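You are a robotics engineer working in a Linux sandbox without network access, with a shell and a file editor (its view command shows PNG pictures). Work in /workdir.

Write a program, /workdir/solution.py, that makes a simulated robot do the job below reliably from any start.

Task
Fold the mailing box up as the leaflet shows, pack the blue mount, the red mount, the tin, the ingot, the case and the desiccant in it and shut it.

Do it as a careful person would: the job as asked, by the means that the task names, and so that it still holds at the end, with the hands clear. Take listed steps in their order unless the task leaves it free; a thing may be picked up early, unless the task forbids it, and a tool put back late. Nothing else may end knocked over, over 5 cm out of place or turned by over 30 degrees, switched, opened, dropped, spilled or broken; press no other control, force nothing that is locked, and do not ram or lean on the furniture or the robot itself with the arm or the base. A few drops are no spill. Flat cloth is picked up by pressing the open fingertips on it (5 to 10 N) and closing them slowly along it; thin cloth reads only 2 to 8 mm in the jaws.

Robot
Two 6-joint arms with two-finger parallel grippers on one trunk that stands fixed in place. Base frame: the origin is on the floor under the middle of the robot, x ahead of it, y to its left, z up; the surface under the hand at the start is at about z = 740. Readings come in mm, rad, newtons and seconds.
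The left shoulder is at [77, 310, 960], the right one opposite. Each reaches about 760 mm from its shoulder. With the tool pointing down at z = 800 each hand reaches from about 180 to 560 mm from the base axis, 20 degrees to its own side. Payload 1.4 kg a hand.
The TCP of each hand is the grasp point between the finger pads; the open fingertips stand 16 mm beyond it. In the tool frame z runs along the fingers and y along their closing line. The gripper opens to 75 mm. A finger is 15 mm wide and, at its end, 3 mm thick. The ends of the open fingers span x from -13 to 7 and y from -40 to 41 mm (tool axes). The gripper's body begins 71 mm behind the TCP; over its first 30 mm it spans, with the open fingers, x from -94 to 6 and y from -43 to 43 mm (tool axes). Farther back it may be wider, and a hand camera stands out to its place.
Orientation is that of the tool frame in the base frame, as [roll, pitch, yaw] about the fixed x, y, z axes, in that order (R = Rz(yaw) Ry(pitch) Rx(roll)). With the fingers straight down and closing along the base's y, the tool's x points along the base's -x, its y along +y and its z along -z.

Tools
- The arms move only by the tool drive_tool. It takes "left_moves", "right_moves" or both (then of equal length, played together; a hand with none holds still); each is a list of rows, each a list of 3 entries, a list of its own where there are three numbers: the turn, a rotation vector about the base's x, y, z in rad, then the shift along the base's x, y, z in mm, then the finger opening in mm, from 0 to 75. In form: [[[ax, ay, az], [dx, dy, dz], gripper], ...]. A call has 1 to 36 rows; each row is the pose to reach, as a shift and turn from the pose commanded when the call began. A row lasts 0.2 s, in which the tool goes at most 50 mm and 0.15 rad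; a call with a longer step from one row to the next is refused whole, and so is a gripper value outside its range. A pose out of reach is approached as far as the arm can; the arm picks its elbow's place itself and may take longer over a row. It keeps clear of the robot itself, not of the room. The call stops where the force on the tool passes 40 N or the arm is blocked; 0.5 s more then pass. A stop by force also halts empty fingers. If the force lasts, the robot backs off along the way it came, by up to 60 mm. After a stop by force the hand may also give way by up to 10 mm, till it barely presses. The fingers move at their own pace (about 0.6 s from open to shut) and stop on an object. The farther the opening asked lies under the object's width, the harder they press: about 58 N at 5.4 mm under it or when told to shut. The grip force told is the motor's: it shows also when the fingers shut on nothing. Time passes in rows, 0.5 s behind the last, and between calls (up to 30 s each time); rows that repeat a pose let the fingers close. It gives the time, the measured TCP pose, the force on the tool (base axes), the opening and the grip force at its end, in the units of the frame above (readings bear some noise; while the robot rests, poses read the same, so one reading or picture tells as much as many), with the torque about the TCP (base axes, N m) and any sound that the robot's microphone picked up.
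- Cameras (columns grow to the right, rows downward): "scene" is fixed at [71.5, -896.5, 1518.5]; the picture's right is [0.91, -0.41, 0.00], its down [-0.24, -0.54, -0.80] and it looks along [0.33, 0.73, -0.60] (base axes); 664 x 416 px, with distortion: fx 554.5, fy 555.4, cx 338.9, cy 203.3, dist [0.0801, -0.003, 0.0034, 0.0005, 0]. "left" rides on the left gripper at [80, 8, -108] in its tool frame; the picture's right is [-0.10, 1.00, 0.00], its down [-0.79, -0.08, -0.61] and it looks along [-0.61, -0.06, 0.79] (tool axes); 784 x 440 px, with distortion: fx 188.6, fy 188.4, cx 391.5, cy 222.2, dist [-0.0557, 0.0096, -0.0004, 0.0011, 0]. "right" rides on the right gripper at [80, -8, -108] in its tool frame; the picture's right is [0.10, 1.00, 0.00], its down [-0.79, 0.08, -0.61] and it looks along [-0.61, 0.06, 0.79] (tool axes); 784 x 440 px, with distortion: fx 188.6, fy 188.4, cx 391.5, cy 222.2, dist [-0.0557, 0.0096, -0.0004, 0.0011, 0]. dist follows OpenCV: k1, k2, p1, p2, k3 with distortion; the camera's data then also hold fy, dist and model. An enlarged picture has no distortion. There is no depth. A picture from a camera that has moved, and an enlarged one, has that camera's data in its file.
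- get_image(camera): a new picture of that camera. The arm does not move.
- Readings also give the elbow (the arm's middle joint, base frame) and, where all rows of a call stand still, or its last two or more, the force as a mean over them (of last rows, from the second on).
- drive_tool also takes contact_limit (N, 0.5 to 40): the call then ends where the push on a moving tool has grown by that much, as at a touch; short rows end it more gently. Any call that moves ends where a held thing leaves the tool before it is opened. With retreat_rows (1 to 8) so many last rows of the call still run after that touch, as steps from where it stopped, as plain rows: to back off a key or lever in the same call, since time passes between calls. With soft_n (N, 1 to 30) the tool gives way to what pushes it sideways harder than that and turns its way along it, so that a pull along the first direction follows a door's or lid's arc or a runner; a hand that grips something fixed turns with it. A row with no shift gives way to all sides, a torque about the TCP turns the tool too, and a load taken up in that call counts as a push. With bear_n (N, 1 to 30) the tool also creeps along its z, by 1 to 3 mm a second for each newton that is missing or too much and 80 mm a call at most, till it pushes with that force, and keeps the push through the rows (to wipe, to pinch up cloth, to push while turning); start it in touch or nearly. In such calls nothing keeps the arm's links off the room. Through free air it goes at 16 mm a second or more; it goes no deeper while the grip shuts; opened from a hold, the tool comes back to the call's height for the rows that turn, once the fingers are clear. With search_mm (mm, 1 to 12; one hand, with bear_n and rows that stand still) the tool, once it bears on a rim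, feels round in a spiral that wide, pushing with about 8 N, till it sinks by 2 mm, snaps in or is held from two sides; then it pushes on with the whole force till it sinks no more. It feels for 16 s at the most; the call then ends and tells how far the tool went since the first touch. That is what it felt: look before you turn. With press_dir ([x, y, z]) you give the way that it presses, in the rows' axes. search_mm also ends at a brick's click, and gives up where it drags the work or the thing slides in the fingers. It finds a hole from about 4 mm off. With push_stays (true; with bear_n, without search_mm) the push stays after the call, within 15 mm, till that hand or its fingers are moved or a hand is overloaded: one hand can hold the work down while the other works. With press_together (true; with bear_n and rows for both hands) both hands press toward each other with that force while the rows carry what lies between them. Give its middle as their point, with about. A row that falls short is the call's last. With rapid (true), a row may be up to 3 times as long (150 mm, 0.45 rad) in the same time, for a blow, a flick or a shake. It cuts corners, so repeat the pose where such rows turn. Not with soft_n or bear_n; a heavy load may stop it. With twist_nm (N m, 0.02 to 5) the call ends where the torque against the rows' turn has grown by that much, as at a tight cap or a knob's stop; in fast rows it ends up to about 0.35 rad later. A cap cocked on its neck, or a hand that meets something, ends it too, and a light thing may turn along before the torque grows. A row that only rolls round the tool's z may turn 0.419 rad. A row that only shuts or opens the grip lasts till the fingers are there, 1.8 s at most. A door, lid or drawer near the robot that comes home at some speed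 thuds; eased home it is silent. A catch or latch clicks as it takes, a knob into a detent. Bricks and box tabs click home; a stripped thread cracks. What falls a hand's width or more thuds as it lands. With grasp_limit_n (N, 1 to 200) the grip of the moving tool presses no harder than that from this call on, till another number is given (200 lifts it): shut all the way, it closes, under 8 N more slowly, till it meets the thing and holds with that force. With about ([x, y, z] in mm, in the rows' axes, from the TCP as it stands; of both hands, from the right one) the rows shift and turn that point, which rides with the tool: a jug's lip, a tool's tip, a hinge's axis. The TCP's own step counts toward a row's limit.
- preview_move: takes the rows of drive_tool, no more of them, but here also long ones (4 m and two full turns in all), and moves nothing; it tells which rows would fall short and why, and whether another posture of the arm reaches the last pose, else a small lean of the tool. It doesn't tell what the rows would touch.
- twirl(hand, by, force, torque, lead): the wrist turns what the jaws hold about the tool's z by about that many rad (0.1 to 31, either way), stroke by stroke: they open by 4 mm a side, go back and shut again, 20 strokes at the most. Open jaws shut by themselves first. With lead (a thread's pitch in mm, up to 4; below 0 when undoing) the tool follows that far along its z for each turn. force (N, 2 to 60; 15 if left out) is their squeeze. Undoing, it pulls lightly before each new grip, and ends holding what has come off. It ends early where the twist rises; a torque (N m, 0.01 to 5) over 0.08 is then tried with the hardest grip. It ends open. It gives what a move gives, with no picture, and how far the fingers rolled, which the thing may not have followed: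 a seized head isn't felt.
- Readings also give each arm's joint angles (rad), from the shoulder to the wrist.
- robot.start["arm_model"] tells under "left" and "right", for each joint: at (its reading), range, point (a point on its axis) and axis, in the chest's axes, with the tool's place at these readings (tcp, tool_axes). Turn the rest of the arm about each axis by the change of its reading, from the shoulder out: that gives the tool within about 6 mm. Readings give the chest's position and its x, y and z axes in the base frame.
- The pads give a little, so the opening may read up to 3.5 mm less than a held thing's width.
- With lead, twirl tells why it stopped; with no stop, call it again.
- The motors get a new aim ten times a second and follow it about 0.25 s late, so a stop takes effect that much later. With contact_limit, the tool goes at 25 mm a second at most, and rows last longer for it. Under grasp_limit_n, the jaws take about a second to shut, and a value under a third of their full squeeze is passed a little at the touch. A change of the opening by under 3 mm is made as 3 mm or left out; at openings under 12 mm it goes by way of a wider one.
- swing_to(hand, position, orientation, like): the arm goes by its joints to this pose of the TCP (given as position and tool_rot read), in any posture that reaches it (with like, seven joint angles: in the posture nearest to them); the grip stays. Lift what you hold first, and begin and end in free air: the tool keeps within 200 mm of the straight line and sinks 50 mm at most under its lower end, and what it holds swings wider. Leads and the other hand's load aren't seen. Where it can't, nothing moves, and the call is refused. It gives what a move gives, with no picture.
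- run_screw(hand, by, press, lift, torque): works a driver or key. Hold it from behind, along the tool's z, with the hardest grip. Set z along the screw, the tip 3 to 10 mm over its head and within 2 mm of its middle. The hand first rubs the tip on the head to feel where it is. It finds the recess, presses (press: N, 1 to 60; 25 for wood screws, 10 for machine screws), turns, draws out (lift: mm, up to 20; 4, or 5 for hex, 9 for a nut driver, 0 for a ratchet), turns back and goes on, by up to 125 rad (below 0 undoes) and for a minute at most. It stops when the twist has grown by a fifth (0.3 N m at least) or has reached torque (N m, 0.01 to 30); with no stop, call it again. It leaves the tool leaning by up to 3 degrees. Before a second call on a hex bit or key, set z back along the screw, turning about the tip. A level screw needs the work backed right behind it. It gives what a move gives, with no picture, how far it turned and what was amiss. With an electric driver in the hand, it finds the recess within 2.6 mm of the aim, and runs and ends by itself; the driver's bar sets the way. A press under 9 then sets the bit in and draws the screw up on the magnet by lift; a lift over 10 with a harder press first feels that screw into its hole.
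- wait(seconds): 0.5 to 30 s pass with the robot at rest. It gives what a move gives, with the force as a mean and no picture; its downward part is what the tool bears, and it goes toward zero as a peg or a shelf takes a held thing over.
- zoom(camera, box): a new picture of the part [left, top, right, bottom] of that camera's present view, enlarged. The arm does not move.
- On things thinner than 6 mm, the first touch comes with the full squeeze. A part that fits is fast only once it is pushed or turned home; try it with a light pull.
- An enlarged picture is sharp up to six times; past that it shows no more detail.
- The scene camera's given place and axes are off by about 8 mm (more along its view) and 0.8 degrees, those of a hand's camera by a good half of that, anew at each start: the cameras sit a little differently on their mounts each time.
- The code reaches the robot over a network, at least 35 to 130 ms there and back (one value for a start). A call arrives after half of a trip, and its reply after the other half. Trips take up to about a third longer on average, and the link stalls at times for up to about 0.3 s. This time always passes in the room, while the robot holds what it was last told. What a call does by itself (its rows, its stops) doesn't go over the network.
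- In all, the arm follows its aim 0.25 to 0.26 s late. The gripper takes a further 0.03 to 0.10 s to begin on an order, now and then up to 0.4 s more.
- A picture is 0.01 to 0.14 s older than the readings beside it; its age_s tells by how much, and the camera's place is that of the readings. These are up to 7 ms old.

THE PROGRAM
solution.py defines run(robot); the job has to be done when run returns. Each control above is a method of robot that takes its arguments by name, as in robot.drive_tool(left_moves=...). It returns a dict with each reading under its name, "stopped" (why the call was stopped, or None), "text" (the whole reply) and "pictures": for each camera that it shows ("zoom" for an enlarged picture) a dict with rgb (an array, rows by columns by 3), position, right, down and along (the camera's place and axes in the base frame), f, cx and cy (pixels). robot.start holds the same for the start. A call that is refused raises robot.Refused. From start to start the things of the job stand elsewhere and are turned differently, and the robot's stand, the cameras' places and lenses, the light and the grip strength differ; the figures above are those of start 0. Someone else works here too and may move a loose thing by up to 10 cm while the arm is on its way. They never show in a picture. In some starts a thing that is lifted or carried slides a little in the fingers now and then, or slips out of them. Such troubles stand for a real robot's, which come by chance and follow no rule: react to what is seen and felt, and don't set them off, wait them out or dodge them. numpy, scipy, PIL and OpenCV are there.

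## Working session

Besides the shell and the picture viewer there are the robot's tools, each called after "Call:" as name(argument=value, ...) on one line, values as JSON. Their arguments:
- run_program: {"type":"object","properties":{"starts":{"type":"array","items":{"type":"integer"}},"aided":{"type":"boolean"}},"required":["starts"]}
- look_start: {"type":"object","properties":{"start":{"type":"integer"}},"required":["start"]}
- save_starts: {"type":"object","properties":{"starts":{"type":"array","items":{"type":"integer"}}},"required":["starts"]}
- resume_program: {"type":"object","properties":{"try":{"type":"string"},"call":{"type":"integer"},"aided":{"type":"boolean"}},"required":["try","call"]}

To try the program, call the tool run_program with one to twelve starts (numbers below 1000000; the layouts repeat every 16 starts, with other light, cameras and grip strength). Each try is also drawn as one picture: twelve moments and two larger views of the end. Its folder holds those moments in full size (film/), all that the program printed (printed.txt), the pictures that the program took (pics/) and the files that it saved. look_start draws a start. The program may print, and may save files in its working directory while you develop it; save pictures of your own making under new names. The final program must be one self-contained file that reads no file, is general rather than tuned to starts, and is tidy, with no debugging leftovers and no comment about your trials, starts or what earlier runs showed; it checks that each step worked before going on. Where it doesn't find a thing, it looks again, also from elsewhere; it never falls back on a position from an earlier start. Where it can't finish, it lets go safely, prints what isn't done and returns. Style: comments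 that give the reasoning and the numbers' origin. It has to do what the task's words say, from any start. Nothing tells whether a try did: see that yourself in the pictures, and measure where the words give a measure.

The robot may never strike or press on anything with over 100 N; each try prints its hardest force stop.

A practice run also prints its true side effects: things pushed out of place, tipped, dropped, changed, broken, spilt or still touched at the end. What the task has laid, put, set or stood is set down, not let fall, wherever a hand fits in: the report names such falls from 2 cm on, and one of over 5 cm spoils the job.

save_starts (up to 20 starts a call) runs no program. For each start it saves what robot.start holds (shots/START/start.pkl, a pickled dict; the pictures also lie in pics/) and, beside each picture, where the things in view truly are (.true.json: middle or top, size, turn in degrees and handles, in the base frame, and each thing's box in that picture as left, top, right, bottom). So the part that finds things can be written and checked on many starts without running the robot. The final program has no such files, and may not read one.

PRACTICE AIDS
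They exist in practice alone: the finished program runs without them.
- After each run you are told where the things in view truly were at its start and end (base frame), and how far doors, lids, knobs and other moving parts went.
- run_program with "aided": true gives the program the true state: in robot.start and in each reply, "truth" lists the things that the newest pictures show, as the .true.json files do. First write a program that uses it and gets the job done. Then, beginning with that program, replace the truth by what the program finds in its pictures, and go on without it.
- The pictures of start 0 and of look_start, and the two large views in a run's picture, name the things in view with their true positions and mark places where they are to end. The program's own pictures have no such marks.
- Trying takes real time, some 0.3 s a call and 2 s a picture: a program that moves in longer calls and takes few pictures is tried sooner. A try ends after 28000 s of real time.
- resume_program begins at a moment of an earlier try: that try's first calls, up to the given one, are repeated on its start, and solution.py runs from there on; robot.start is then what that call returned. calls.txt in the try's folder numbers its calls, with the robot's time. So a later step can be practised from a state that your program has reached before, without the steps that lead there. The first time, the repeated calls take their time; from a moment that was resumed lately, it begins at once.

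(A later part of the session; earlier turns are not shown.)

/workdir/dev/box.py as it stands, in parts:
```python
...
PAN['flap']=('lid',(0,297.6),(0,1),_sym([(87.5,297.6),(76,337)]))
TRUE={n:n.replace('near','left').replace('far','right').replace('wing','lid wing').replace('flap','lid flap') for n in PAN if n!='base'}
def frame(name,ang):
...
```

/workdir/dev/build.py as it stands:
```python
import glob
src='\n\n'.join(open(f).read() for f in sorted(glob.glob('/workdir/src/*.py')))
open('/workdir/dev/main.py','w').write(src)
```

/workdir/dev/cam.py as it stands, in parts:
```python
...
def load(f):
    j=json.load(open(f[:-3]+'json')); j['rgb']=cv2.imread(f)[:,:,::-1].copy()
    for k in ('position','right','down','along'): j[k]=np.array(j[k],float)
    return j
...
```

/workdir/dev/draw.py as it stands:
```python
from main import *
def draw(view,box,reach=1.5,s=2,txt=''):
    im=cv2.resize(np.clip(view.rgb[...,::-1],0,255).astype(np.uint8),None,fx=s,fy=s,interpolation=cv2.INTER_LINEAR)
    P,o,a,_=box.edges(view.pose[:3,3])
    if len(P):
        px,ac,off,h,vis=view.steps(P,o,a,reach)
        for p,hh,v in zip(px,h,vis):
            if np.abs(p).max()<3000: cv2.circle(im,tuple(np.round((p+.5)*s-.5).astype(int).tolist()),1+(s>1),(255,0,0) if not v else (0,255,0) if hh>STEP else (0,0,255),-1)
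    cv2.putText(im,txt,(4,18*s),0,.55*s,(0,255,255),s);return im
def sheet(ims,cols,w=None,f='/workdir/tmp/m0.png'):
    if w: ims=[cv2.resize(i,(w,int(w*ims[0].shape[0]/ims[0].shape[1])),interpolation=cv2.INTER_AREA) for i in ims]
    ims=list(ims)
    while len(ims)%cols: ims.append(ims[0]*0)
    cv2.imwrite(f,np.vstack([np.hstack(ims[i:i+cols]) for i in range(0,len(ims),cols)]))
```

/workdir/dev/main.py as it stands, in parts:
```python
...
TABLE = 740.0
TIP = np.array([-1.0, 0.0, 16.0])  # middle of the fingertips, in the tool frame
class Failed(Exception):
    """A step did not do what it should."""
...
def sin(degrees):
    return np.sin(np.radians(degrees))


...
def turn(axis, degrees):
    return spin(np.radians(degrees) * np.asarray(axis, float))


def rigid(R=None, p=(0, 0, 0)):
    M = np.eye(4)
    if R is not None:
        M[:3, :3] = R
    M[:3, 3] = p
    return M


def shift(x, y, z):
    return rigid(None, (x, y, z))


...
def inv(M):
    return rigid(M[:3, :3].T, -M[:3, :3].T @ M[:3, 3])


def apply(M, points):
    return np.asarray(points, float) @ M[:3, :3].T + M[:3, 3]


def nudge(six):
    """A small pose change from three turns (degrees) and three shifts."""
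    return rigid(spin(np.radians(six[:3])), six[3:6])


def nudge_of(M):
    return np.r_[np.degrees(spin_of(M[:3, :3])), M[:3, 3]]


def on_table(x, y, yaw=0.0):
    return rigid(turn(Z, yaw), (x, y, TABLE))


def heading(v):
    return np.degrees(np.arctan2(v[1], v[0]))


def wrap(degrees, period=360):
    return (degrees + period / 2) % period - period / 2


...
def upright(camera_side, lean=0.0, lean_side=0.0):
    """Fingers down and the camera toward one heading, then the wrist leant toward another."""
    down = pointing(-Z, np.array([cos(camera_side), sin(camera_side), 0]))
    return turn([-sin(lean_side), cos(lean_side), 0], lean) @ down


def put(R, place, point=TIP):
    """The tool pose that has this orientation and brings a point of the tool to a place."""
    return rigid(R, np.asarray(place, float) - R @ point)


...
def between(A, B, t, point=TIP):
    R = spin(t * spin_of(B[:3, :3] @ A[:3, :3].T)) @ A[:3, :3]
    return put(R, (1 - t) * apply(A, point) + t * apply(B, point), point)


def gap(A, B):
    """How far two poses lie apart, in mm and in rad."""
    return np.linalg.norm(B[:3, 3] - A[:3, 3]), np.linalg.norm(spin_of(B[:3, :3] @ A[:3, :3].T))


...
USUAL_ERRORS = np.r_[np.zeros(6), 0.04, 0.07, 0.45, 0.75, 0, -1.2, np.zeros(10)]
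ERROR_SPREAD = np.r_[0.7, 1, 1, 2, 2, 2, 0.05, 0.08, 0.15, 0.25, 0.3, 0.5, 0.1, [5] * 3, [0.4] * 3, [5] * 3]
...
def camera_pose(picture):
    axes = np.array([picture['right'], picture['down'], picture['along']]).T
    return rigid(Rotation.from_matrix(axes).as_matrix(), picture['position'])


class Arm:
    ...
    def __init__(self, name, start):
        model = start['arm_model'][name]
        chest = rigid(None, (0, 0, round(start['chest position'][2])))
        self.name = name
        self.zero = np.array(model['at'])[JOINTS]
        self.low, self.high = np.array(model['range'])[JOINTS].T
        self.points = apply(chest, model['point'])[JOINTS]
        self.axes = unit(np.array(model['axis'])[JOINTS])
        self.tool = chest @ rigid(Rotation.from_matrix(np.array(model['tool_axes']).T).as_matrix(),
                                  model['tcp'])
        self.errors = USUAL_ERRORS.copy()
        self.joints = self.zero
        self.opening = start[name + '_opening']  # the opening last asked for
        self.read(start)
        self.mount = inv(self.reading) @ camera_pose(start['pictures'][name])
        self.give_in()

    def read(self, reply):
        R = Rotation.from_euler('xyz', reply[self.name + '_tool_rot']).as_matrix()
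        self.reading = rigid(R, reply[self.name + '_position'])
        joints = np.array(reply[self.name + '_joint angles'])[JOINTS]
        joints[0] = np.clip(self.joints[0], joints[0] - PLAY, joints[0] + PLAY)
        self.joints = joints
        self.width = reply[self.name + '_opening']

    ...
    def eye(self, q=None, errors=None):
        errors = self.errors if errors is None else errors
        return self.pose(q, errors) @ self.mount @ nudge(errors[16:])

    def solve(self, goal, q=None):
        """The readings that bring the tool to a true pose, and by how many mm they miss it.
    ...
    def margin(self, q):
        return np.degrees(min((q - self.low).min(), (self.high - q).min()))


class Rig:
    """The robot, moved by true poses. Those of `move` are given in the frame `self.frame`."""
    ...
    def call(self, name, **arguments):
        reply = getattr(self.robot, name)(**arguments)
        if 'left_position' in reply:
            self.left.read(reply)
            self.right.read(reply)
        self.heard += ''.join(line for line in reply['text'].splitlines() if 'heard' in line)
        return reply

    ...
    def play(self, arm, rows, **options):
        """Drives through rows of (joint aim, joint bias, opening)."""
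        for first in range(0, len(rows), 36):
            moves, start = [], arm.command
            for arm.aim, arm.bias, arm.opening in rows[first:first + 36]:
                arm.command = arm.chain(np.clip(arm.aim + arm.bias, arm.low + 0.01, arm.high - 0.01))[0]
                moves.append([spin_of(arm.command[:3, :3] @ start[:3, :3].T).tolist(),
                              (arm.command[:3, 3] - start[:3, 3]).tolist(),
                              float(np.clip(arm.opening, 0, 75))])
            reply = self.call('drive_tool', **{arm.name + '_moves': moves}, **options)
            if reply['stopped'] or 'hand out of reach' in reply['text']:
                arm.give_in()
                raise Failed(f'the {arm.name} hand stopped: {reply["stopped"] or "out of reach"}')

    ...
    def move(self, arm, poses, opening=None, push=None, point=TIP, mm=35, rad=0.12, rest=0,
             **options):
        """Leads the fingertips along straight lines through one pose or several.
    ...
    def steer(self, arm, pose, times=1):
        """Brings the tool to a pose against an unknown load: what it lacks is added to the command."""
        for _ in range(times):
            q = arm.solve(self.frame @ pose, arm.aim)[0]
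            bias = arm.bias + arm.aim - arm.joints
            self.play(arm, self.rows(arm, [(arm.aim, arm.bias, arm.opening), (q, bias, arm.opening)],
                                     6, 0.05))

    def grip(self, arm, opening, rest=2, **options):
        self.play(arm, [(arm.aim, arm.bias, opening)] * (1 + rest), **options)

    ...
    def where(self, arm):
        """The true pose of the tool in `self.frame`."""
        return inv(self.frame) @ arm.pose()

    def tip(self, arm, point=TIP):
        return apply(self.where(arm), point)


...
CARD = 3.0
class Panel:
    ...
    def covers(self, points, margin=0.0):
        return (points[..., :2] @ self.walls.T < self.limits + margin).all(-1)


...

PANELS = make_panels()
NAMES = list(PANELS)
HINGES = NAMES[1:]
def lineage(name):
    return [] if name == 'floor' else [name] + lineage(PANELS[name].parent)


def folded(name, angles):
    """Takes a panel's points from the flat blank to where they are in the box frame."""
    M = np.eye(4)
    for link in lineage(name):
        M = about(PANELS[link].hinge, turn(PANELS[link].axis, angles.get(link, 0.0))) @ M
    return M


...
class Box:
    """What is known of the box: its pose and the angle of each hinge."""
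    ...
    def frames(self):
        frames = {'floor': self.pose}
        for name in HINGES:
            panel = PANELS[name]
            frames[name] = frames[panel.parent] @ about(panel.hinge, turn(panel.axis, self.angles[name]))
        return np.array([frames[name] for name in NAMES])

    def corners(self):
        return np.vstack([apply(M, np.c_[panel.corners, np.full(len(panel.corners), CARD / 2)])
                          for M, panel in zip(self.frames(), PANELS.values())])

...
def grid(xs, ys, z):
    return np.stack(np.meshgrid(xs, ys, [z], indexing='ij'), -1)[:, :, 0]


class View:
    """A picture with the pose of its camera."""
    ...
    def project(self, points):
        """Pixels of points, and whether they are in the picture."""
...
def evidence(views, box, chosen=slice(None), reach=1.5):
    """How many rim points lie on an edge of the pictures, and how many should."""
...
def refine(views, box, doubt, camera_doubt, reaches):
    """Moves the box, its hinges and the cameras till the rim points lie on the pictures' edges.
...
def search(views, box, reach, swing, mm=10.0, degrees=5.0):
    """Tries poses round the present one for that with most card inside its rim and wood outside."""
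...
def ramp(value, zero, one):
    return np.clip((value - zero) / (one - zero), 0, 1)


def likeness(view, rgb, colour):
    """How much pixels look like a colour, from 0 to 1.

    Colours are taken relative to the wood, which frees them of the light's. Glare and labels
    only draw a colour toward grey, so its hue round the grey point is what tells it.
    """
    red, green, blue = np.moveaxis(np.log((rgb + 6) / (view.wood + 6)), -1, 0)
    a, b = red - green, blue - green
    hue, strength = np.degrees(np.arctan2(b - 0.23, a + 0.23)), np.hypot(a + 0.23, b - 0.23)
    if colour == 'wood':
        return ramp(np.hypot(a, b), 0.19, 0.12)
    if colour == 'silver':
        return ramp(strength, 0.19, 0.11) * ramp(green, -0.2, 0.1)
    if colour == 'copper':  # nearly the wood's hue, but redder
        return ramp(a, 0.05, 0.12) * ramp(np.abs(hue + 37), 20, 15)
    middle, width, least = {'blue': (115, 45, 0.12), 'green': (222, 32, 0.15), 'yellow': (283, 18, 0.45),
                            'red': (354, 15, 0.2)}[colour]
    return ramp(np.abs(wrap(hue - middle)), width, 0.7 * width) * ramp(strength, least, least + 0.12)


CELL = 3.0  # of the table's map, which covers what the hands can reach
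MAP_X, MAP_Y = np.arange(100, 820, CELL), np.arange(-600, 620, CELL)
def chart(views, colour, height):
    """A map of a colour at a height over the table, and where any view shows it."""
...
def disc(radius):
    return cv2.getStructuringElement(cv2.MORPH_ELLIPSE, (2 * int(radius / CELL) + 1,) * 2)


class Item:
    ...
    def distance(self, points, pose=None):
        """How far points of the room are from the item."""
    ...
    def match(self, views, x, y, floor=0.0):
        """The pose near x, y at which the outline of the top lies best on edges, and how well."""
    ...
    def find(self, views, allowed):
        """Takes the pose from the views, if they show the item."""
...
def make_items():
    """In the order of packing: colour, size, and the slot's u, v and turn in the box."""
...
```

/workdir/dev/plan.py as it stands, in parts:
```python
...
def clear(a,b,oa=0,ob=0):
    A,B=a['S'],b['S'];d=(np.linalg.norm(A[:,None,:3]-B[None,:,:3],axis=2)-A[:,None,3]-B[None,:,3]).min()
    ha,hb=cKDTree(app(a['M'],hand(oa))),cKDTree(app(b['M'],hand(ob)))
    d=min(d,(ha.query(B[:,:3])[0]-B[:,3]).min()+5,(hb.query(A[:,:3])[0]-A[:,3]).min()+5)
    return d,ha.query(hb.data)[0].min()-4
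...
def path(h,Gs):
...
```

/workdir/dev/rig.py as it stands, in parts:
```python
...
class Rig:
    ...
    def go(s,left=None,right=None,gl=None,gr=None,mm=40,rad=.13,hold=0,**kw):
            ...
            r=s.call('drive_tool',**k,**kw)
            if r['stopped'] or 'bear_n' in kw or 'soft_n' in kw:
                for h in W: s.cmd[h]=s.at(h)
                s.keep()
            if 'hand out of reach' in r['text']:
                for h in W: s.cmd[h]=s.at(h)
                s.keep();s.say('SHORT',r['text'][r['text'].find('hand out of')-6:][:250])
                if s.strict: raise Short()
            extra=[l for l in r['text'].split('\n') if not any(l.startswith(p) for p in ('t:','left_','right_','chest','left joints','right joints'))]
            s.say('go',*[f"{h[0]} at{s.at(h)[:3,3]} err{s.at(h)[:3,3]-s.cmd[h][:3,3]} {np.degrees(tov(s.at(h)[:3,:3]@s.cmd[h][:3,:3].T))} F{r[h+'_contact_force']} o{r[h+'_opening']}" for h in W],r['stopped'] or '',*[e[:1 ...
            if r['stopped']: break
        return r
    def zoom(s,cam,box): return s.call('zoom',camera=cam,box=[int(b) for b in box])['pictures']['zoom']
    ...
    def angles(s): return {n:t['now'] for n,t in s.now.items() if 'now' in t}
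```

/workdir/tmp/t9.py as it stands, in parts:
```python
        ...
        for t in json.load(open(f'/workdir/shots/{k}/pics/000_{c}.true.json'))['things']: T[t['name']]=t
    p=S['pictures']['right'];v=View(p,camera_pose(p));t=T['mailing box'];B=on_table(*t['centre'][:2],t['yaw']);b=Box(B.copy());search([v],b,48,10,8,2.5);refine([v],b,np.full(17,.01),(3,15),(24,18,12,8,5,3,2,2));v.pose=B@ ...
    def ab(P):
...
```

View /workdir/tmp/m0.png

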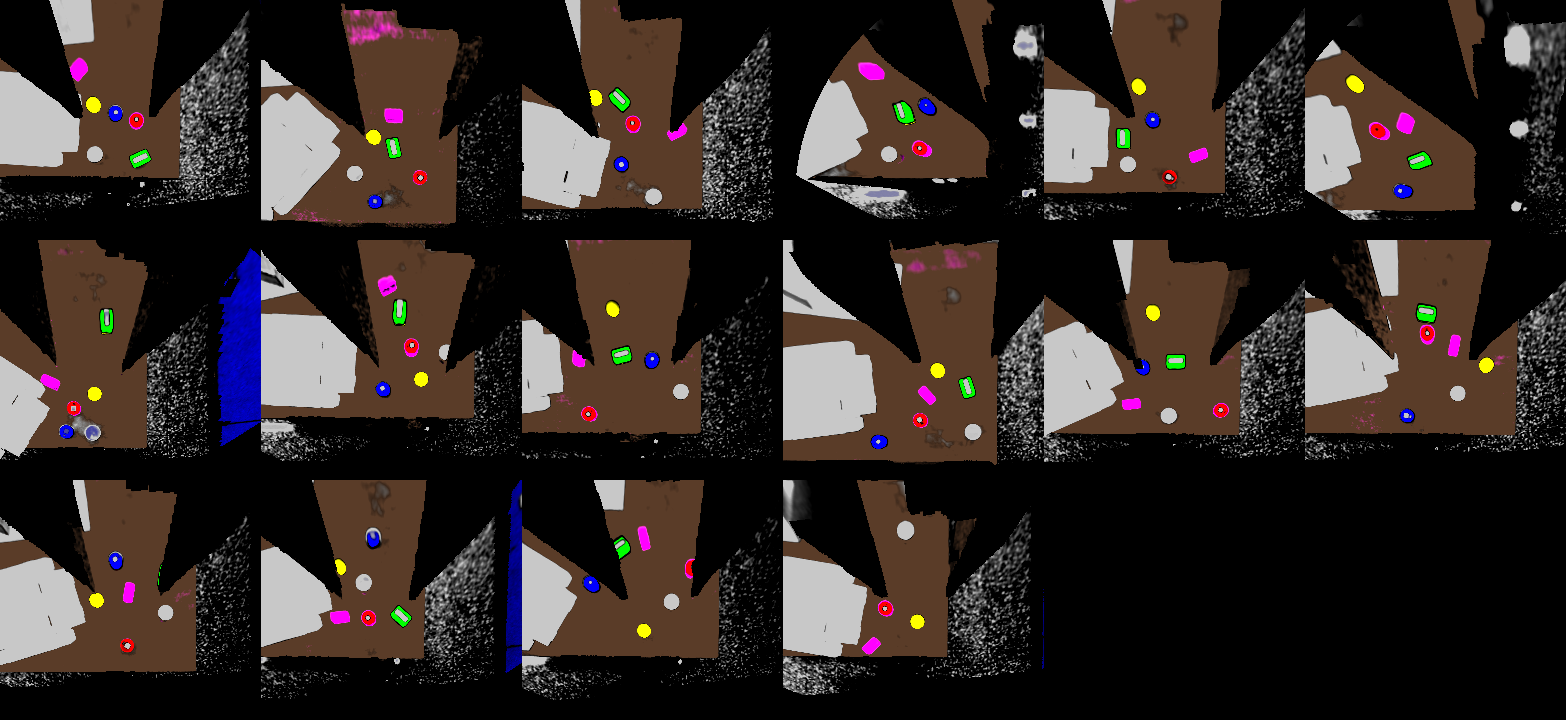

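```bash
cd /workdir && python3 - <<'E'
s=open('src/d_things.py').read()
s=s.replace("ramp(np.abs(hue + 37), 20, 15)\n","ramp(np.abs(hue + 37), 20, 15) * ramp(red, -0.45, -0.2)\n").replace("(115, 45, 0.12)","(115, 45, 0.15)").replace("but redder\n","but redder; its sides are dark\n")
open('src/d_things.py','w').write(s)
E
cat > src/e_job.py <<'E'
# ---------------------------------------------------------------- what the robot knows

# Fingertip x, y and height over the table, camera side, lean and lean side. The poses turn all
# joints widely, keep the blank in view and stay clear of the leaflet and of the robot itself.
GAUGING = {
    'left': [(370, 170, 200, 180, 0, 0), (310, 320, 80, 250, 50, 60), (290, 310, 90, 250, 45, 60),
             (360, 160, 160, 90, 40, 240), (380, 140, 180, 80, 40, 240), (440, 390, 90, 140, 50, 150),
             (360, 260, 90, 120, 50, 120), (440, 410, 160, 160, 45, 120), (310, 300, 180, 220, 50, 150),
             (370, 120, 80, 230, 35, 210), (440, 50, 80, 250, 50, 210), (380, 30, 160, 200, 0, 120)],
    'right': [(320, 50, 160, 160, 25, 150), (320, 60, 170, 220, 40, 180), (440, 50, 170, 210, 25, 180),
              (400, -20, 160, 270, 45, 300), (320, -50, 120, 270, 50, 300), (350, -70, 90, 240, 50, 240),
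              (400, -80, 90, 170, 55, 240), (390, -10, 90, 110, 50, 270), (300, 60, 140, 130, 45, 240),
              (360, -100, 100, 120, 45, 300), (310, -100, 90, 150, 45, 330)]}
RESTS = {'left': (330, 450, 210, 190, 0, 0), 'right': (330, -300, 210, 180, 0, 0)}
FINGER_ENDS = np.array([[4.6, -39.6, 16], [4.6, 39.6, 16]])  # the corners that a hand's camera sees topmost


def stance(x, y, height, *orientation):
    return put(upright(*orientation), (x, y, TABLE + height))


class Job:
    """The robot and what it has seen."""

    def __init__(self, robot):
        self.rig = Rig(robot)
        self.left, self.right = self.rig.left, self.rig.right
        self.box = Box(on_table(420, 170))  # the middle of the search for it
        self.items = make_items()
        self.table = None  # the table's top on the map
        self.far = None  # x of the leaflet's foot
        self.offset = 0.0  # along x, of all places at which the box is worked on

    def view(self, arm, pose=None):
        if pose is not None:
            self.rig.swing(arm, pose)
        return View(self.rig.call('get_image', camera=arm.name)['pictures'][arm.name], arm.eye())

    def rest(self, arm):
        self.rig.swing(arm, stance(*RESTS[arm.name]), 75)

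    def spot(self, x, y, yaw=0.0):
        return on_table(x + self.offset, y, yaw)

    def settle(self, pose):
        self.box.pose = self.rig.frame = pose

    def look(self, *hinges, middle=(0, 20), arms=None):
        """Measures the box anew. The named hinges may have moved far since it was last seen."""
        views = []
        for dx, dy, side in ((50, 0, 180), (0, 70, 250), (0, -70, 130)):
            x, y, _ = apply(self.box.pose, (*middle, 0))
            for arm in arms or [self.left]:
                if arm is self.left:
                    views.append(self.view(arm, stance(min(x + dx, self.far - 70), y + dy, 185, side, 8, 180)))
                else:
                    views.append(self.view(arm, stance(x + dy, min(y - 190, -20) - dx, 140, 230, 25, 240)))
            if track(views, self.box, hinges):
                self.settle(self.box.pose)
                return views
        raise Failed('the box is not to be made out')


def track(views, box, hinges):
    """Fits the box to the views, and tells whether they bear the result out."""
    poses = [view.pose for view in views]
    doubt = np.r_[20, 20, 10, [10 if name in hinges else 2.5 if abs(box.angles[name]) > 3 else 0.3 for name in HINGES]]
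    for reach, swing, mm, degrees in ((16, 6, 4, 1.5), (120, 42, 10, 6)):
        trial = Box(box.pose, box.angles)
        for view, pose in zip(views, poses):
            view.pose = pose
        search(views, trial, reach, swing, mm, degrees)
        still = np.r_[doubt[:3], np.full(len(HINGES), 0.01)]
        refine(views, trial, still, (0.01, 0.01), (8, 5, 3) if mm < 5 else (14, 8, 5, 3))
        for name in hinges:
            expected, scores = box.angles[name], {}
            for angle in np.arange(*PANELS[name].span, 3.0):
                trial.angles[name] = angle
                found, seen = evidence(views, trial, reach=2)
                scores[angle] = found - 0.5 * seen - 0.05 * abs(angle - expected)
            trial.angles[name] = max(scores, key=scores.get)
        refine(views, trial, doubt, (0.15, 0.8), (5, 3, 2, 2))
        found, seen = evidence(views, trial)
        if found > 80 and found > 0.75 * seen:
            box.pose, box.angles = trial.pose, trial.angles
            return True
    return False


def finger_pixels(views, mount):
    """Where the ends of the open fingers are in a hand's pictures."""
    bright = np.percentile([view.rgb[150:270, :, 0] for view in views], 75, axis=0).astype(np.float32)
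    views[0].pose, pixels = mount, []
    for column, row in views[0].project(FINGER_ENDS)[0].astype(int):
        patch = cv2.resize(bright[row - 172:row - 128, column - 22:column + 22], None, fx=4, fy=4)
        rows, columns = np.nonzero(patch <= (np.percentile(patch, 3) + np.median(patch[:30])) / 2)
        top = np.array([columns[rows < rows.min() + 8].mean(), rows.min()])
        pixels.append((top + 0.5) / 4 - 22.5 + (column, row))
    return np.array(pixels)


def fit_arm(arm, box, sightings, box_doubt, rounds, fingers=None):
    """Fits the arm's errors to camera poses measured against the blank; gives each one's miss."""
    def misses(x):
        blank = on_table(*x[22:])
        rows = [white @ nudge_of(inv(blank @ pose) @ arm.eye(q, x[:22])) for q, pose, white, _ in sightings]
        if fingers is not None:
            view = sightings[0][3]
            view.pose = arm.mount @ nudge(x[16:22])
            rows.append(np.r_[(view.project(FINGER_ENDS)[0] - fingers).ravel() / 0.6, 0, 0])
        return np.array(rows)

    x, usual = np.r_[arm.errors, box.place], np.r_[USUAL_ERRORS, box.place]
    prior = np.r_[ERROR_SPREAD, [box_doubt] * 3] ** -2.0
    for _ in range(rounds):
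        miss, step = misses(x), np.zeros(25)
        J = np.stack([(misses(x + 0.01 * e) - miss) * 100 for e in np.eye(25)], -1)
        for scale in (np.inf, 12, 6, 4):
            weight = 1 / (1 + ((miss + J @ step) ** 2).sum(1) / scale ** 2)
            step = -np.linalg.solve(np.einsum('n,nij,nik->jk', weight, J, J) + np.diag(prior),
                                    np.einsum('n,nij,ni->j', weight, J, miss) + prior * (x - usual))
        x = x + step
    arm.errors, box.pose = x[:22], on_table(*x[22:])
    return np.linalg.norm(misses(x), axis=1)[:len(sightings)]


def sight_blank(view, box, lost):
    """The camera's pose in the frame of the flat blank and its weighting, if the blank is seen."""
    blank = Box(box.pose)
    search([view], blank, *((176, 180, 16, 7.5) if lost else (48, 10, 8, 2.5)))
    if lost:
        box.pose = blank.pose
    spread = refine([view], blank, np.full(3 + len(HINGES), 0.01), (5, 30), (24, 18, 12, 8, 5, 3, 2, 2))
    found, seen = evidence([view], blank)
    if found > 110 and found > 0.8 * seen:
        # The arm does not come to rest twice alike: that adds about 0.08 degrees and 0.5 mm.
        spread = 0.5 * spread[-6:, -6:] + np.diag(np.repeat([0.08, 0.5], 3) ** 2)
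        return inv(blank.pose) @ view.pose, np.linalg.inv(np.linalg.cholesky(spread))
    return None


def gauge_arm(job, arm):
    """Measures an arm's errors against the flat blank. The left arm also fixes where that lies."""
    sightings, box_doubt = [], 50 if arm is job.left else 0.01
    for pose in GAUGING[arm.name]:
        view = job.view(arm, stance(*pose))
        seen = sight_blank(view, job.box, lost=arm is job.left and not sightings)
        if seen:
            sightings.append((arm.joints, *seen, view))
            fit_arm(arm, job.box, sightings, box_doubt, 1)
    job.rest(arm)
    if len(sightings) < 7:
        return None
    views = [sighting[3] for sighting in sightings]
    good = fit_arm(arm, job.box, sightings, box_doubt, 2, finger_pixels(views, arm.mount)) < 7
    for q, _, _, view in sightings:
        view.pose = arm.eye(q)
    return views if good.sum() >= max(7, len(good) - 2) else None


def gauge(job):
    """Finds the blank, the errors of both arms, and how much room the table has."""
    job.rest(job.right)
    for _ in range(3):
        views = gauge_arm(job, job.left)
        if views and gauge_arm(job, job.right):
            measure_room(job, views)
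            before = job.box.place
            job.look()
            if np.abs(job.box.place - before).max() < 4:  # else it was moved meanwhile
                return
    raise Failed('the blank was not seen well enough to gauge the arms')


def measure_room(job, views):
    """The table's near edge and the leaflet's foot bound the strip in which the box is folded."""
    wood, _ = chart(views, 'wood', 0)
    local = apply(inv(job.box.pose), grid(MAP_X, MAP_Y, TABLE))
    blank = np.any([panel.covers(local, 6) for panel in PANELS.values()], axis=0)
    strip = (MAP_Y > -100) & (MAP_Y < 450)
    top = cv2.medianBlur(((wood > 0.5) | blank).astype(np.uint8), 5)[:, strip] > 0
    middle = np.searchsorted(MAP_X, 420)
    near = np.percentile(MAP_X[top.argmax(0)], 70)
    ends = np.where(top[middle:].all(0), MAP_X[-1], MAP_X[middle + top[middle:].argmin(0)])
    job.far = np.percentile(ends[MAP_Y[strip] > 50], 15)
    # The places are laid out for a strip that holds at least x from 335 to 545.
    job.offset = np.clip(max(near - 335, 0) + min(job.far - 545, 0), -40, 40)
    job.near = near
E
cat > src/f_carry.py <<'E'
# ---------------------------------------------------------------- moving the things

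SURVEY = [(320, -400, 190, 100, 0, 0), (470, -400, 190, 100, 10, 180), (470, -220, 190, 260, 10, 190),
          (320, -220, 190, 260, 0, 0), (320, -20, 190, 270, 0, 0), (460, -20, 190, 270, 15, 215)]
GRIP_HEIGHT = 6.0  # of the fingertips over the underside of what they hold


def hand_points():
    """Points on the shut fingers and on the rest of the hand, and which way each moves on opening."""
    def block(low, high, step):
        return np.array(list(itertools.product(*[np.linspace(a, b, int((b - a) / step) + 2)
                                                 for a, b in zip(low, high)])))

    one = np.vstack([block((np.interp(-z, [-16, 5, 35, 62], [-7, -22, -45, -88]), 0, z),
                           (6, np.interp(-z, [-16, -3, 3, 15, 30, 50], [3, 6, 8, 12, 18, 26]), z + 0.1), 12)[::2]
                     for z in np.linspace(16, -66, 12)])
    body = np.vstack([block((-96, -44, -95), (8, 44, -71), 22), block((72, -21, -135), (100, 21, -100), 22),
                      block((-74, -30, -200), (-14, 30, -110), 35)])
    return np.vstack([one, one * (1, -1, 1), body]), np.r_[np.ones(len(one)), -np.ones(len(one)), np.zeros(len(body))]


HAND, HAND_SIDE = hand_points()


def room(job, tool, opening, item):
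    """How near the hand at this pose comes to anything but the item, in mm."""
    points = apply(tool, HAND + np.outer(HAND_SIDE, Y) * opening / 2)
    x, y, z = points.T
    gaps = [z[HAND[:, 2] < -25].min() - TABLE - 8, np.maximum(x - 190, z - 905)[z > 830].min(initial=99),
            np.maximum(job.far + 0.2 * (z - TABLE) - x, job.leaflet_end - y).min() - 15]
    gaps += [other.distance(points).min() for other in job.items if other is not item]
    for M, panel in zip(job.box.frames()[1:], list(PANELS.values())[1:]):
        local = apply(inv(M), points)
        outside = (local[:, :2] @ panel.walls.T - panel.limits).max(1)
        gaps.append(np.maximum(outside, np.abs(local[:, 2] - CARD / 2) - CARD / 2).min())
    return min(gaps)


def survey(job):
    """Finds the six things and the table's top."""
    views = [job.view(job.right, stance(*pose)) for pose in SURVEY]
    wood, _ = chart(views, 'wood', 0)
    if job.table is None:
        top = cv2.morphologyEx((wood > 0.5).astype(np.uint8), cv2.MORPH_OPEN, disc(9))
        job.table = cv2.morphologyEx(top, cv2.MORPH_CLOSE, disc(70)) > 0
    missing = [item for item in reversed(sorted(job.items, key=lambda item: item.colour != 'silver'))
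               if not item.packed and not item.find(views, possible(job, item))]
    if missing:
        views += [job.view(job.right, stance(x + 30, y + 70, 150, 180, lean, side))
                  for x, y, _, _, lean, side in SURVEY]
        for item in missing:
            if not item.find(views, possible(job, item)):
                raise Failed(f'the {item.name} is not to be found')


def possible(job, item):
    """Where on the map an item can be. Only the tin can be mixed up, with card and with labels."""
    if item.colour != 'silver':
        return cv2.dilate(job.table.astype(np.uint8), disc(30)) > 0
    points = grid(MAP_X, MAP_Y, TABLE)
    local = apply(inv(job.box.pose), points)
    others = [other.distance(points) > 12 for other in job.items if other is not item and other.pose is not None]
    flat = [panel.covers(local, 10) for name, panel in PANELS.items()
            if all(abs(job.box.angles[link]) < 45 for link in lineage(name))]
    return job.table & np.all(others, axis=0) & ~np.any(flat, axis=0)


def holds(job, item, grasp, poses, opening):
    """Of the item's poses, that at which the right hand is best off: its merit and the pose."""
    arm, best = job.right, (-np.inf, None)
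    for pose in poses:
        tool = pose @ grasp
        twist = abs(wrap(heading(tool[:3, 0] * (1, 1, 0)) - heading(arm.points[0] - tool[:3, 3])))
        merit = min(room(job, tool, opening, item), 9) - twist / 60 if twist < 115 else -np.inf
        if merit > best[0]:
            q, miss = arm.solve(tool)
            if max(miss, arm.solve(shift(0, 0, 65) @ tool, q)[1] - 4) < 1.5 and arm.margin(q) > 3:
                best = (merit, pose)
    return best


def alike(item, pose):
    return [pose @ rigid(turn(Z, angle)) for angle in range(0, 360, 15 if item.round else 180)]


def plan_grasp(job, item, goals):
    """The best way to bring an item to one of the goals: merit, grasp, width, start and goal."""
    best = (-np.inf,)
    ways = [(0, item.width)] if item.round else [(0, item.width), (90, item.length)]
    for (across, width), lean in itertools.product(ways, (0, 10, 20, 30, 40, 48, -10, -20, -30, -40, -50)):
        if best[0] > 18 - abs(lean) / 8:
            continue
        grasp = put(upright(across, lean, across), (0, 0, GRIP_HEIGHT + 6 * sin(abs(lean))), (-2, 0, 14))
        first, start = holds(job, item, grasp, alike(item, item.pose), min(width + 20, 75))
        if first + 9 - abs(lean) / 8 > best[0]:
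            second, goal = holds(job, item, grasp, goals, width + 8)
            merit = first + second - abs(lean) / 8 - 3 * max(0, 4 - min(first, second))
            if merit > best[0]:
                best = (merit, grasp, width, start, goal)
    return best


def spy(job, item, tool):
    """Looks for the item again from over a grasp, and tells whether it is still there."""
    before = item.pose
    views = [job.view(job.right, shift(0, 0, 75) @ tool @ shift(-25, 0, 0))]
    pose, quality = item.match(views, *before[:2, 3])
    if quality > 0.55 and np.linalg.norm(pose[:3, 3] - before[:3, 3]) < 8:
        item.pose = pose
        return item.round or abs(wrap(heading(pose[:3, 0]) - heading(before[:3, 0]), 180)) < 13
    job.rig.swing(job.right, shift(0, 0, 130) @ tool)
    survey(job)
    return False


def transfer(job, item, goals):
    """Takes an item to one of the goals with the right hand, and tells whether it got there."""
    rig, arm = job.rig, job.right
    merit, *plan = plan_grasp(job, item, goals)
    if not plan:
        raise Failed(f'the {item.name} is out of reach')
    grasp, width, start, goal = plan
    rig.swing(arm, shift(0, 0, 75) @ start @ grasp @ shift(-25, 0, 0), 75)
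    if not spy(job, item, start @ grasp):
        return False
    start = min(alike(item, item.pose), key=lambda pose: gap(pose, start)[1])
    frame, rig.frame = rig.frame, np.eye(4)
    take, leave = start @ grasp, goal @ grasp
    try:
        rig.move(arm, shift(0, 0, 35) @ take, min(width + 20, 75))
        rig.move(arm, take, mm=12)
        rig.grip(arm, 0, 3, grasp_limit_n=30)
        if abs(arm.width - width) > 6:
            raise Failed(f'the {item.name} is not in the fingers')
        # It is carried low, so that it would not fall far; it is only raised to pass the box.
        walls = job.box.corners()[:, 2].max() > TABLE + 20
        height = 62 if walls and start[1, 3] > job.box.pose[1, 3] - 160 else 34
        rig.move(arm, shift(0, 0, height) @ take, mm=15)
        if walls and goal[1, 3] > job.box.pose[1, 3] - 90:
            ahead = shift(0, job.box.pose[1, 3] - 140 - goal[1, 3], 0) @ leave
            rig.swing(arm, shift(0, 0, height) @ ahead)
            rig.move(arm, [shift(0, 0, 58) @ ahead, shift(0, 0, 58) @ leave], mm=25)
        else:
            rig.swing(arm, shift(0, 0, height) @ leave)
        rig.move(arm, shift(0, 0, 26) @ leave, mm=20)
        rig.steer(arm, shift(0, 0, 24) @ leave)
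        rig.move(arm, shift(0, 0, -2) @ leave, mm=10)
        done = abs(arm.width - width) < 6
        item.pose = goal
    except Failed:
        done = False
    rig.grip(arm, min(width + (8 if done else 20), 75), 1, grasp_limit_n=200)
    rig.move(arm, shift(0, 0, max(0, TABLE + 85 - rig.tip(arm)[2])) @ arm.pose(), mm=25)
    rig.frame = frame
    return done


def in_the_way(job, points, sweep):
    """Whether things at these points would be met by the blank or by the hands that fold it."""
    x, y = points[..., 0] - job.offset, points[..., 1]
    met = (y > -140) & (x > 250) & (x < 555)
    for pose in sweep:
        local = apply(inv(pose), points)
        met |= (np.abs(local[..., 0]) < 180) & (local[..., 1] > -175) | (np.abs(local[..., 0]) < 130) & (local[..., 1] > -225)
    return met


def parking(job, item, barred):
    """Free places for an item, the handiest first."""
    points = grid(MAP_X, MAP_Y, TABLE)
    edge = cv2.distanceTransform(job.table.astype(np.uint8), cv2.DIST_L2, 5) * CELL
    space = np.min([other.distance(points) for other in job.items if other is not item], axis=0)
    reach = np.linalg.norm((points - job.right.points[0])[..., :2], axis=-1)
    cost = (np.maximum(reach - 440, 0) + 3 * np.maximum(260 - reach, 0) + 6 * np.maximum(70 - space, 0)
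            + 0.15 * np.linalg.norm(points - item.pose[:3, 3], axis=-1) + 3 * np.maximum(60 - edge, 0))
    cost[barred | (edge < 40) | (space < 42) | (points[..., 0] < 270)] = np.inf
    for _ in range(4):
        i, j = np.unravel_index(cost.argmin(), cost.shape)
        if np.isfinite(cost[i, j]):
            facing = heading(points[i, j] - job.right.points[0])
            yield alike(item, on_table(MAP_X[i], MAP_Y[j], facing)) + alike(item, on_table(MAP_X[i], MAP_Y[j], facing + 90)) * (not item.round)
        cost[max(i - 10, 0):i + 11, max(j - 10, 0):j + 11] = np.inf


def clear_way(job):
    """Sets aside what lies where the box is to be folded."""
    job.rest(job.left)
    survey(job)
    sweep = [between(job.box.pose, job.spot(370, 187), t, np.zeros(3)) for t in np.linspace(0, 1, 6)]
    sweep.append(job.spot(385, 160, 27))
    barred = cv2.dilate(in_the_way(job, grid(MAP_X, MAP_Y, TABLE), sweep).astype(np.uint8), disc(12)) > 0
    for _ in range(16):
        blocking = [item for item in job.items if in_the_way(job, item.pose[:3, 3], sweep)]
        if not blocking:
            job.rest(job.right)
            return
        choices = [(plan_grasp(job, item, goals)[0], item, goals) for item in blocking
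                   for goals in itertools.islice(parking(job, item, barred), 2)]
        if not choices:
            break
        _, item, goals = max(choices, key=lambda choice: choice[0])
        if not transfer(job, item, goals):
            survey(job)
    raise Failed('no room could be made for folding')
E
cat > src/g_fold.py <<'E'
# ---------------------------------------------------------------- folding

def slide(job, goal, mm=6.0, degrees=2.5):
    """Slides the box to a pose under the left hand's open fingertips, pressed on its floor."""
    rig, arm = job.rig, job.left
    for _ in range(5):
        far, angle = gap(job.box.pose, goal)
        if far < mm and np.degrees(angle) < degrees:
            return
        start = job.box.pose
        ways = [put(upright(180, lean, 180), (u, 35, CARD)) for lean in (0, 10, 20, 30) for u in (0, -30)]
        press = next((way for way in ways if all(arm.solve(shift(0, 0, z) @ pose @ way)[1] < 1
                                                 for pose in (start, goal) for z in (0, 70))), ways[-1])
        rig.swing(arm, start @ shift(0, 0, 70) @ press, 75)
        rig.move(arm, shift(0, 0, 10) @ press, mm=25)
        rig.move(arm, press, push=-6 * Z, mm=6)
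        rig.move(arm, inv(start) @ goal @ press, push=-6 * Z, mm=12, rad=0.05)
        job.settle(goal)
        rig.steer(arm, press) if False else None
        rig.move(arm, [press, shift(0, 0, 70) @ press], mm=20)
        job.look()
    raise Failed('the box could not be slid to its place')


def place_blank(job):
    job.look()
    slide(job, job.spot(370, 187))
E
cat > src/z_run.py <<'E'
# ---------------------------------------------------------------- the job

STEPS = [gauge, clear_way, place_blank]
E
cat > dev/exp.py <<'E'
"""dev harness: logs, checkpoints, truth comparison"""
import sys,os,glob,pickle,time,traceback,inspect
import main
from main import *
from draw import draw
np.set_printoptions(precision=1,suppress=True,linewidth=200)
import cfg
LOG=open('log.txt','w');N=[0];T={};NOW={};TM=[0]
def say(*a): print(f'[{N[0]} {TM[0]:.0f}s]',*a,file=LOG,flush=True)
main.say=say
def who():
    f=sys._getframe(2);o=[]
    while f and len(o)<2:
        if f.f_code.co_filename.endswith('main.py') and f.f_code.co_name not in('call','play','move','swing','grip','steer','view','wait','<listcomp>'): o.append(f.f_code.co_name+(f':{f.f_lineno}' if not o else ''))
        f=f.f_back
    return '<'.join(o)
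TRUE={n:'mailing box '+n.replace('near','left').replace('far','right').replace('wing','lid wing').replace('flap','lid flap') for n in HINGES}
_call=Rig.call
def call(s,name,**k):
    r=_call(s,name,**k);N[0]+=1;TM[0]=r.get('t',TM[0])
    if 'truth' in r and r.get('pictures'):
        for t in r['truth']: T[t['name']]=t;NOW[t['name']]=t
    if name=='drive_tool':
        a=s.left if 'left_moves' in k else s.right
        ex=[l for l in r['text'].split('\n') if not l.startswith(('t:','left_','right_','chest','left joints','right joints'))]
        say('   ',who(),a.name[0],'tip',s.tip(a),'lag',s.tip(a)-apply(inv(s.frame)@a.pose(a.aim),TIP),'o',a.width,'F',r[a.name+'_contact_force'],'m',round(a.margin(a.joints)),r['stopped'] or '',*[e[:200] for e in ex])
        if cfg.FILM and any(w in who() for w in cfg.FILM): film(s)
    return r
Rig.call=call
SC={}
def film(s,p=(0,0,20),w=110):
    if not SC: return
    v=SC['v'];c=v.project(apply(s.frame,p)[None])[0][0];c=np.clip(c,[w,w*.62],[663-w,415-w*.62])
    r=s.robot.zoom(camera='scene',box=[int(x) for x in(c[0]-w,c[1]-w*.62,c[0]+w,c[1]+w*.62)]);N[0]+=1
    t={t['name']:t for t in r.get('truth',[])};b=t.get('mailing box',{})
    say('      film',{n:t[m]['now'] for n,m in TRUE.items() if m in t and abs(t[m]['now'])>1},b.get('centre'),b.get('yaw'))
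_track=main.track
def track(views,box,hinges):
    d=pickle.dumps(([(v.picture,v.pose) for v in views],box.pose,dict(box.angles),hinges,dict(NOW)))
    t0=time.process_time();p0=box.place;ok=_track(views,box,hinges);b=NOW.get('mailing box')
    err={n:(round(box.angles[n]),NOW[m]['now']) for n,m in TRUE.items() if m in NOW and (n in hinges or abs(box.angles[n]-NOW[m]['now'])>3)}
    e=box.place-[*b['centre'][:2],b['yaw']] if b else np.zeros(3)
    say('LOOK',who(),ok,box.place,'moved',box.place-p0,'err',e,'ev',np.array(evidence(views,box)),err or {n:round(box.angles[n]) for n in hinges},f'{time.process_time()-t0:.1f}s')
    os.makedirs('looks',exist_ok=True);open(f'looks/{N[0]:04d}.pkl','wb').write(d);NOW.clear()
    return ok
main.track=track
_vi=View.__init__
def vi(s,p,pose): _vi(s,p,pose);s.picture=p
View.__init__=vi
def wrapf(name,after):
    f=getattr(main,name)
    def g(*a,**k):
        r=f(*a,**k);after(r,*a,**k);return r
    setattr(main,name,g)
wrapf('fit_arm',lambda r,arm,box,s,d,n,f=None: f is not None and say('FIT',arm.name,r,arm.errors,box.place))
wrapf('measure_room',lambda r,job,v: say('ROOM',job.near,job.far,job.leaflet_end,job.offset))
def itemerr(job): return [(i.name[:4],i.pose[:2,3]-T[i.name]['centre'][:2] if i.name in T else i.pose[:2,3],*([] if i.round or i.name not in T else [round(wrap(heading(i.pose[:3,0])-T[i.name]['yaw'],180))])) for i in job.items if i.pose is not None]
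wrapf('survey',lambda r,job: say('SURVEY',*itemerr(job)))
wrapf('spy',lambda r,job,item,t: say('SPY',r,[e for e in itemerr(job) if e[0]==item.name[:4]]))
wrapf('transfer',lambda r,job,item,g: say('TRANSFER',item.name,r,item.pose[:3,3]))
def key(r): return f"{r['t']:.1f}_{r['left_position'][0]:.0f}_{r['right_position'][1]:.0f}"
def run(robot):
    first=0
    if robot.start['t']==0:
        job=Job(robot);p=robot.start['pictures']['scene'];SC['v']=View(p,camera_pose(p));SC['v'].picture=None
    else:
        c=[pickle.load(open(f,'rb')) for f in glob.glob('/workdir/runs/*/ck_*.pkl') if abs(float(f.split('_')[-1][:-4])-robot.start['t'])<cfg.TOL]
        d=min(c,key=lambda d:np.abs(d[0].left.reading[:3,3]-robot.start['left_position']).sum()+np.abs(d[0].right.reading[:3,3]-robot.start['right_position']).sum()+abs(d[5]-robot.start['t']))
        job,name,N[0],sc,t,TM[0]=d;SC.update(sc);T.update(t);job.rig.robot=robot;first=[s.__name__ for s in STEPS].index(name) if name!='end' else len(STEPS)
        for it,new in zip(job.items,make_items()): it.slot=new.slot
    steps=cfg.steps(main,STEPS,first)
    try:
        for i,step in enumerate(steps+[None]):
            name=step.__name__ if step else (STEPS[STEPS.index(steps[-1])+1].__name__ if steps[-1] in STEPS[:-1] else cfg.NEXT)
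            job.rig.robot=None;pickle.dump((job,name,N[0],SC,T,TM[0]),open(f'ck_{name}_{N[0]}_{TM[0]:.1f}.pkl','wb'));job.rig.robot=robot
            say('STEP',name,f'cpu {time.process_time():.0f}')
            if step: step(job)
        say('DONE')
    except Exception as e:
        say('FAILED',repr(e),*traceback.format_tb(e.__traceback__)[-4:] if not isinstance(e,Failed) else [f.name+':'+str(f.lineno) for f in traceback.extract_tb(e.__traceback__)]);film(job.rig)
E
cat > dev/cfg.py <<'E'
FILM=[]
TOL=2
NEXT='far_side'
def steps(m,S,first): return S[first:]
E
python3 - <<'E'
s=open('/workdir/src/e_job.py').read()
s=s.replace("""    job.near = near
""","""    job.near = near
    job.leaflet_end = MAP_Y[strip][np.argmax(ends < job.far + 50)] - 10
""").replace("strip = (MAP_Y > -100) & (MAP_Y < 450)","strip = (MAP_Y > -200) & (MAP_Y < 450)").replace("""        self.far = None  # x of the leaflet's foot
""","""        self.far = self.leaflet_end = None  # x of the leaflet's foot, and y of its right end
""")
open('/workdir/src/e_job.py','w').write(s)
s=open('/workdir/src/g_fold.py').read()
s=s.replace("        rig.steer(arm, press) if False else None\n","")
open('/workdir/src/g_fold.py','w').write(s)
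E
python3 dev/build.py; python3 -c "
import sys;sys.path.insert(0,'dev')
import main;print(len(main.HAND),len(main.RIM))"; sed -i 's/^PANELS = make_panels()/PANELS = make_panels()/' src/b_box.py; python3 -m pyflakes dev/main.py
```

```text
585 1160
python3.13: No module named pyflakes
```

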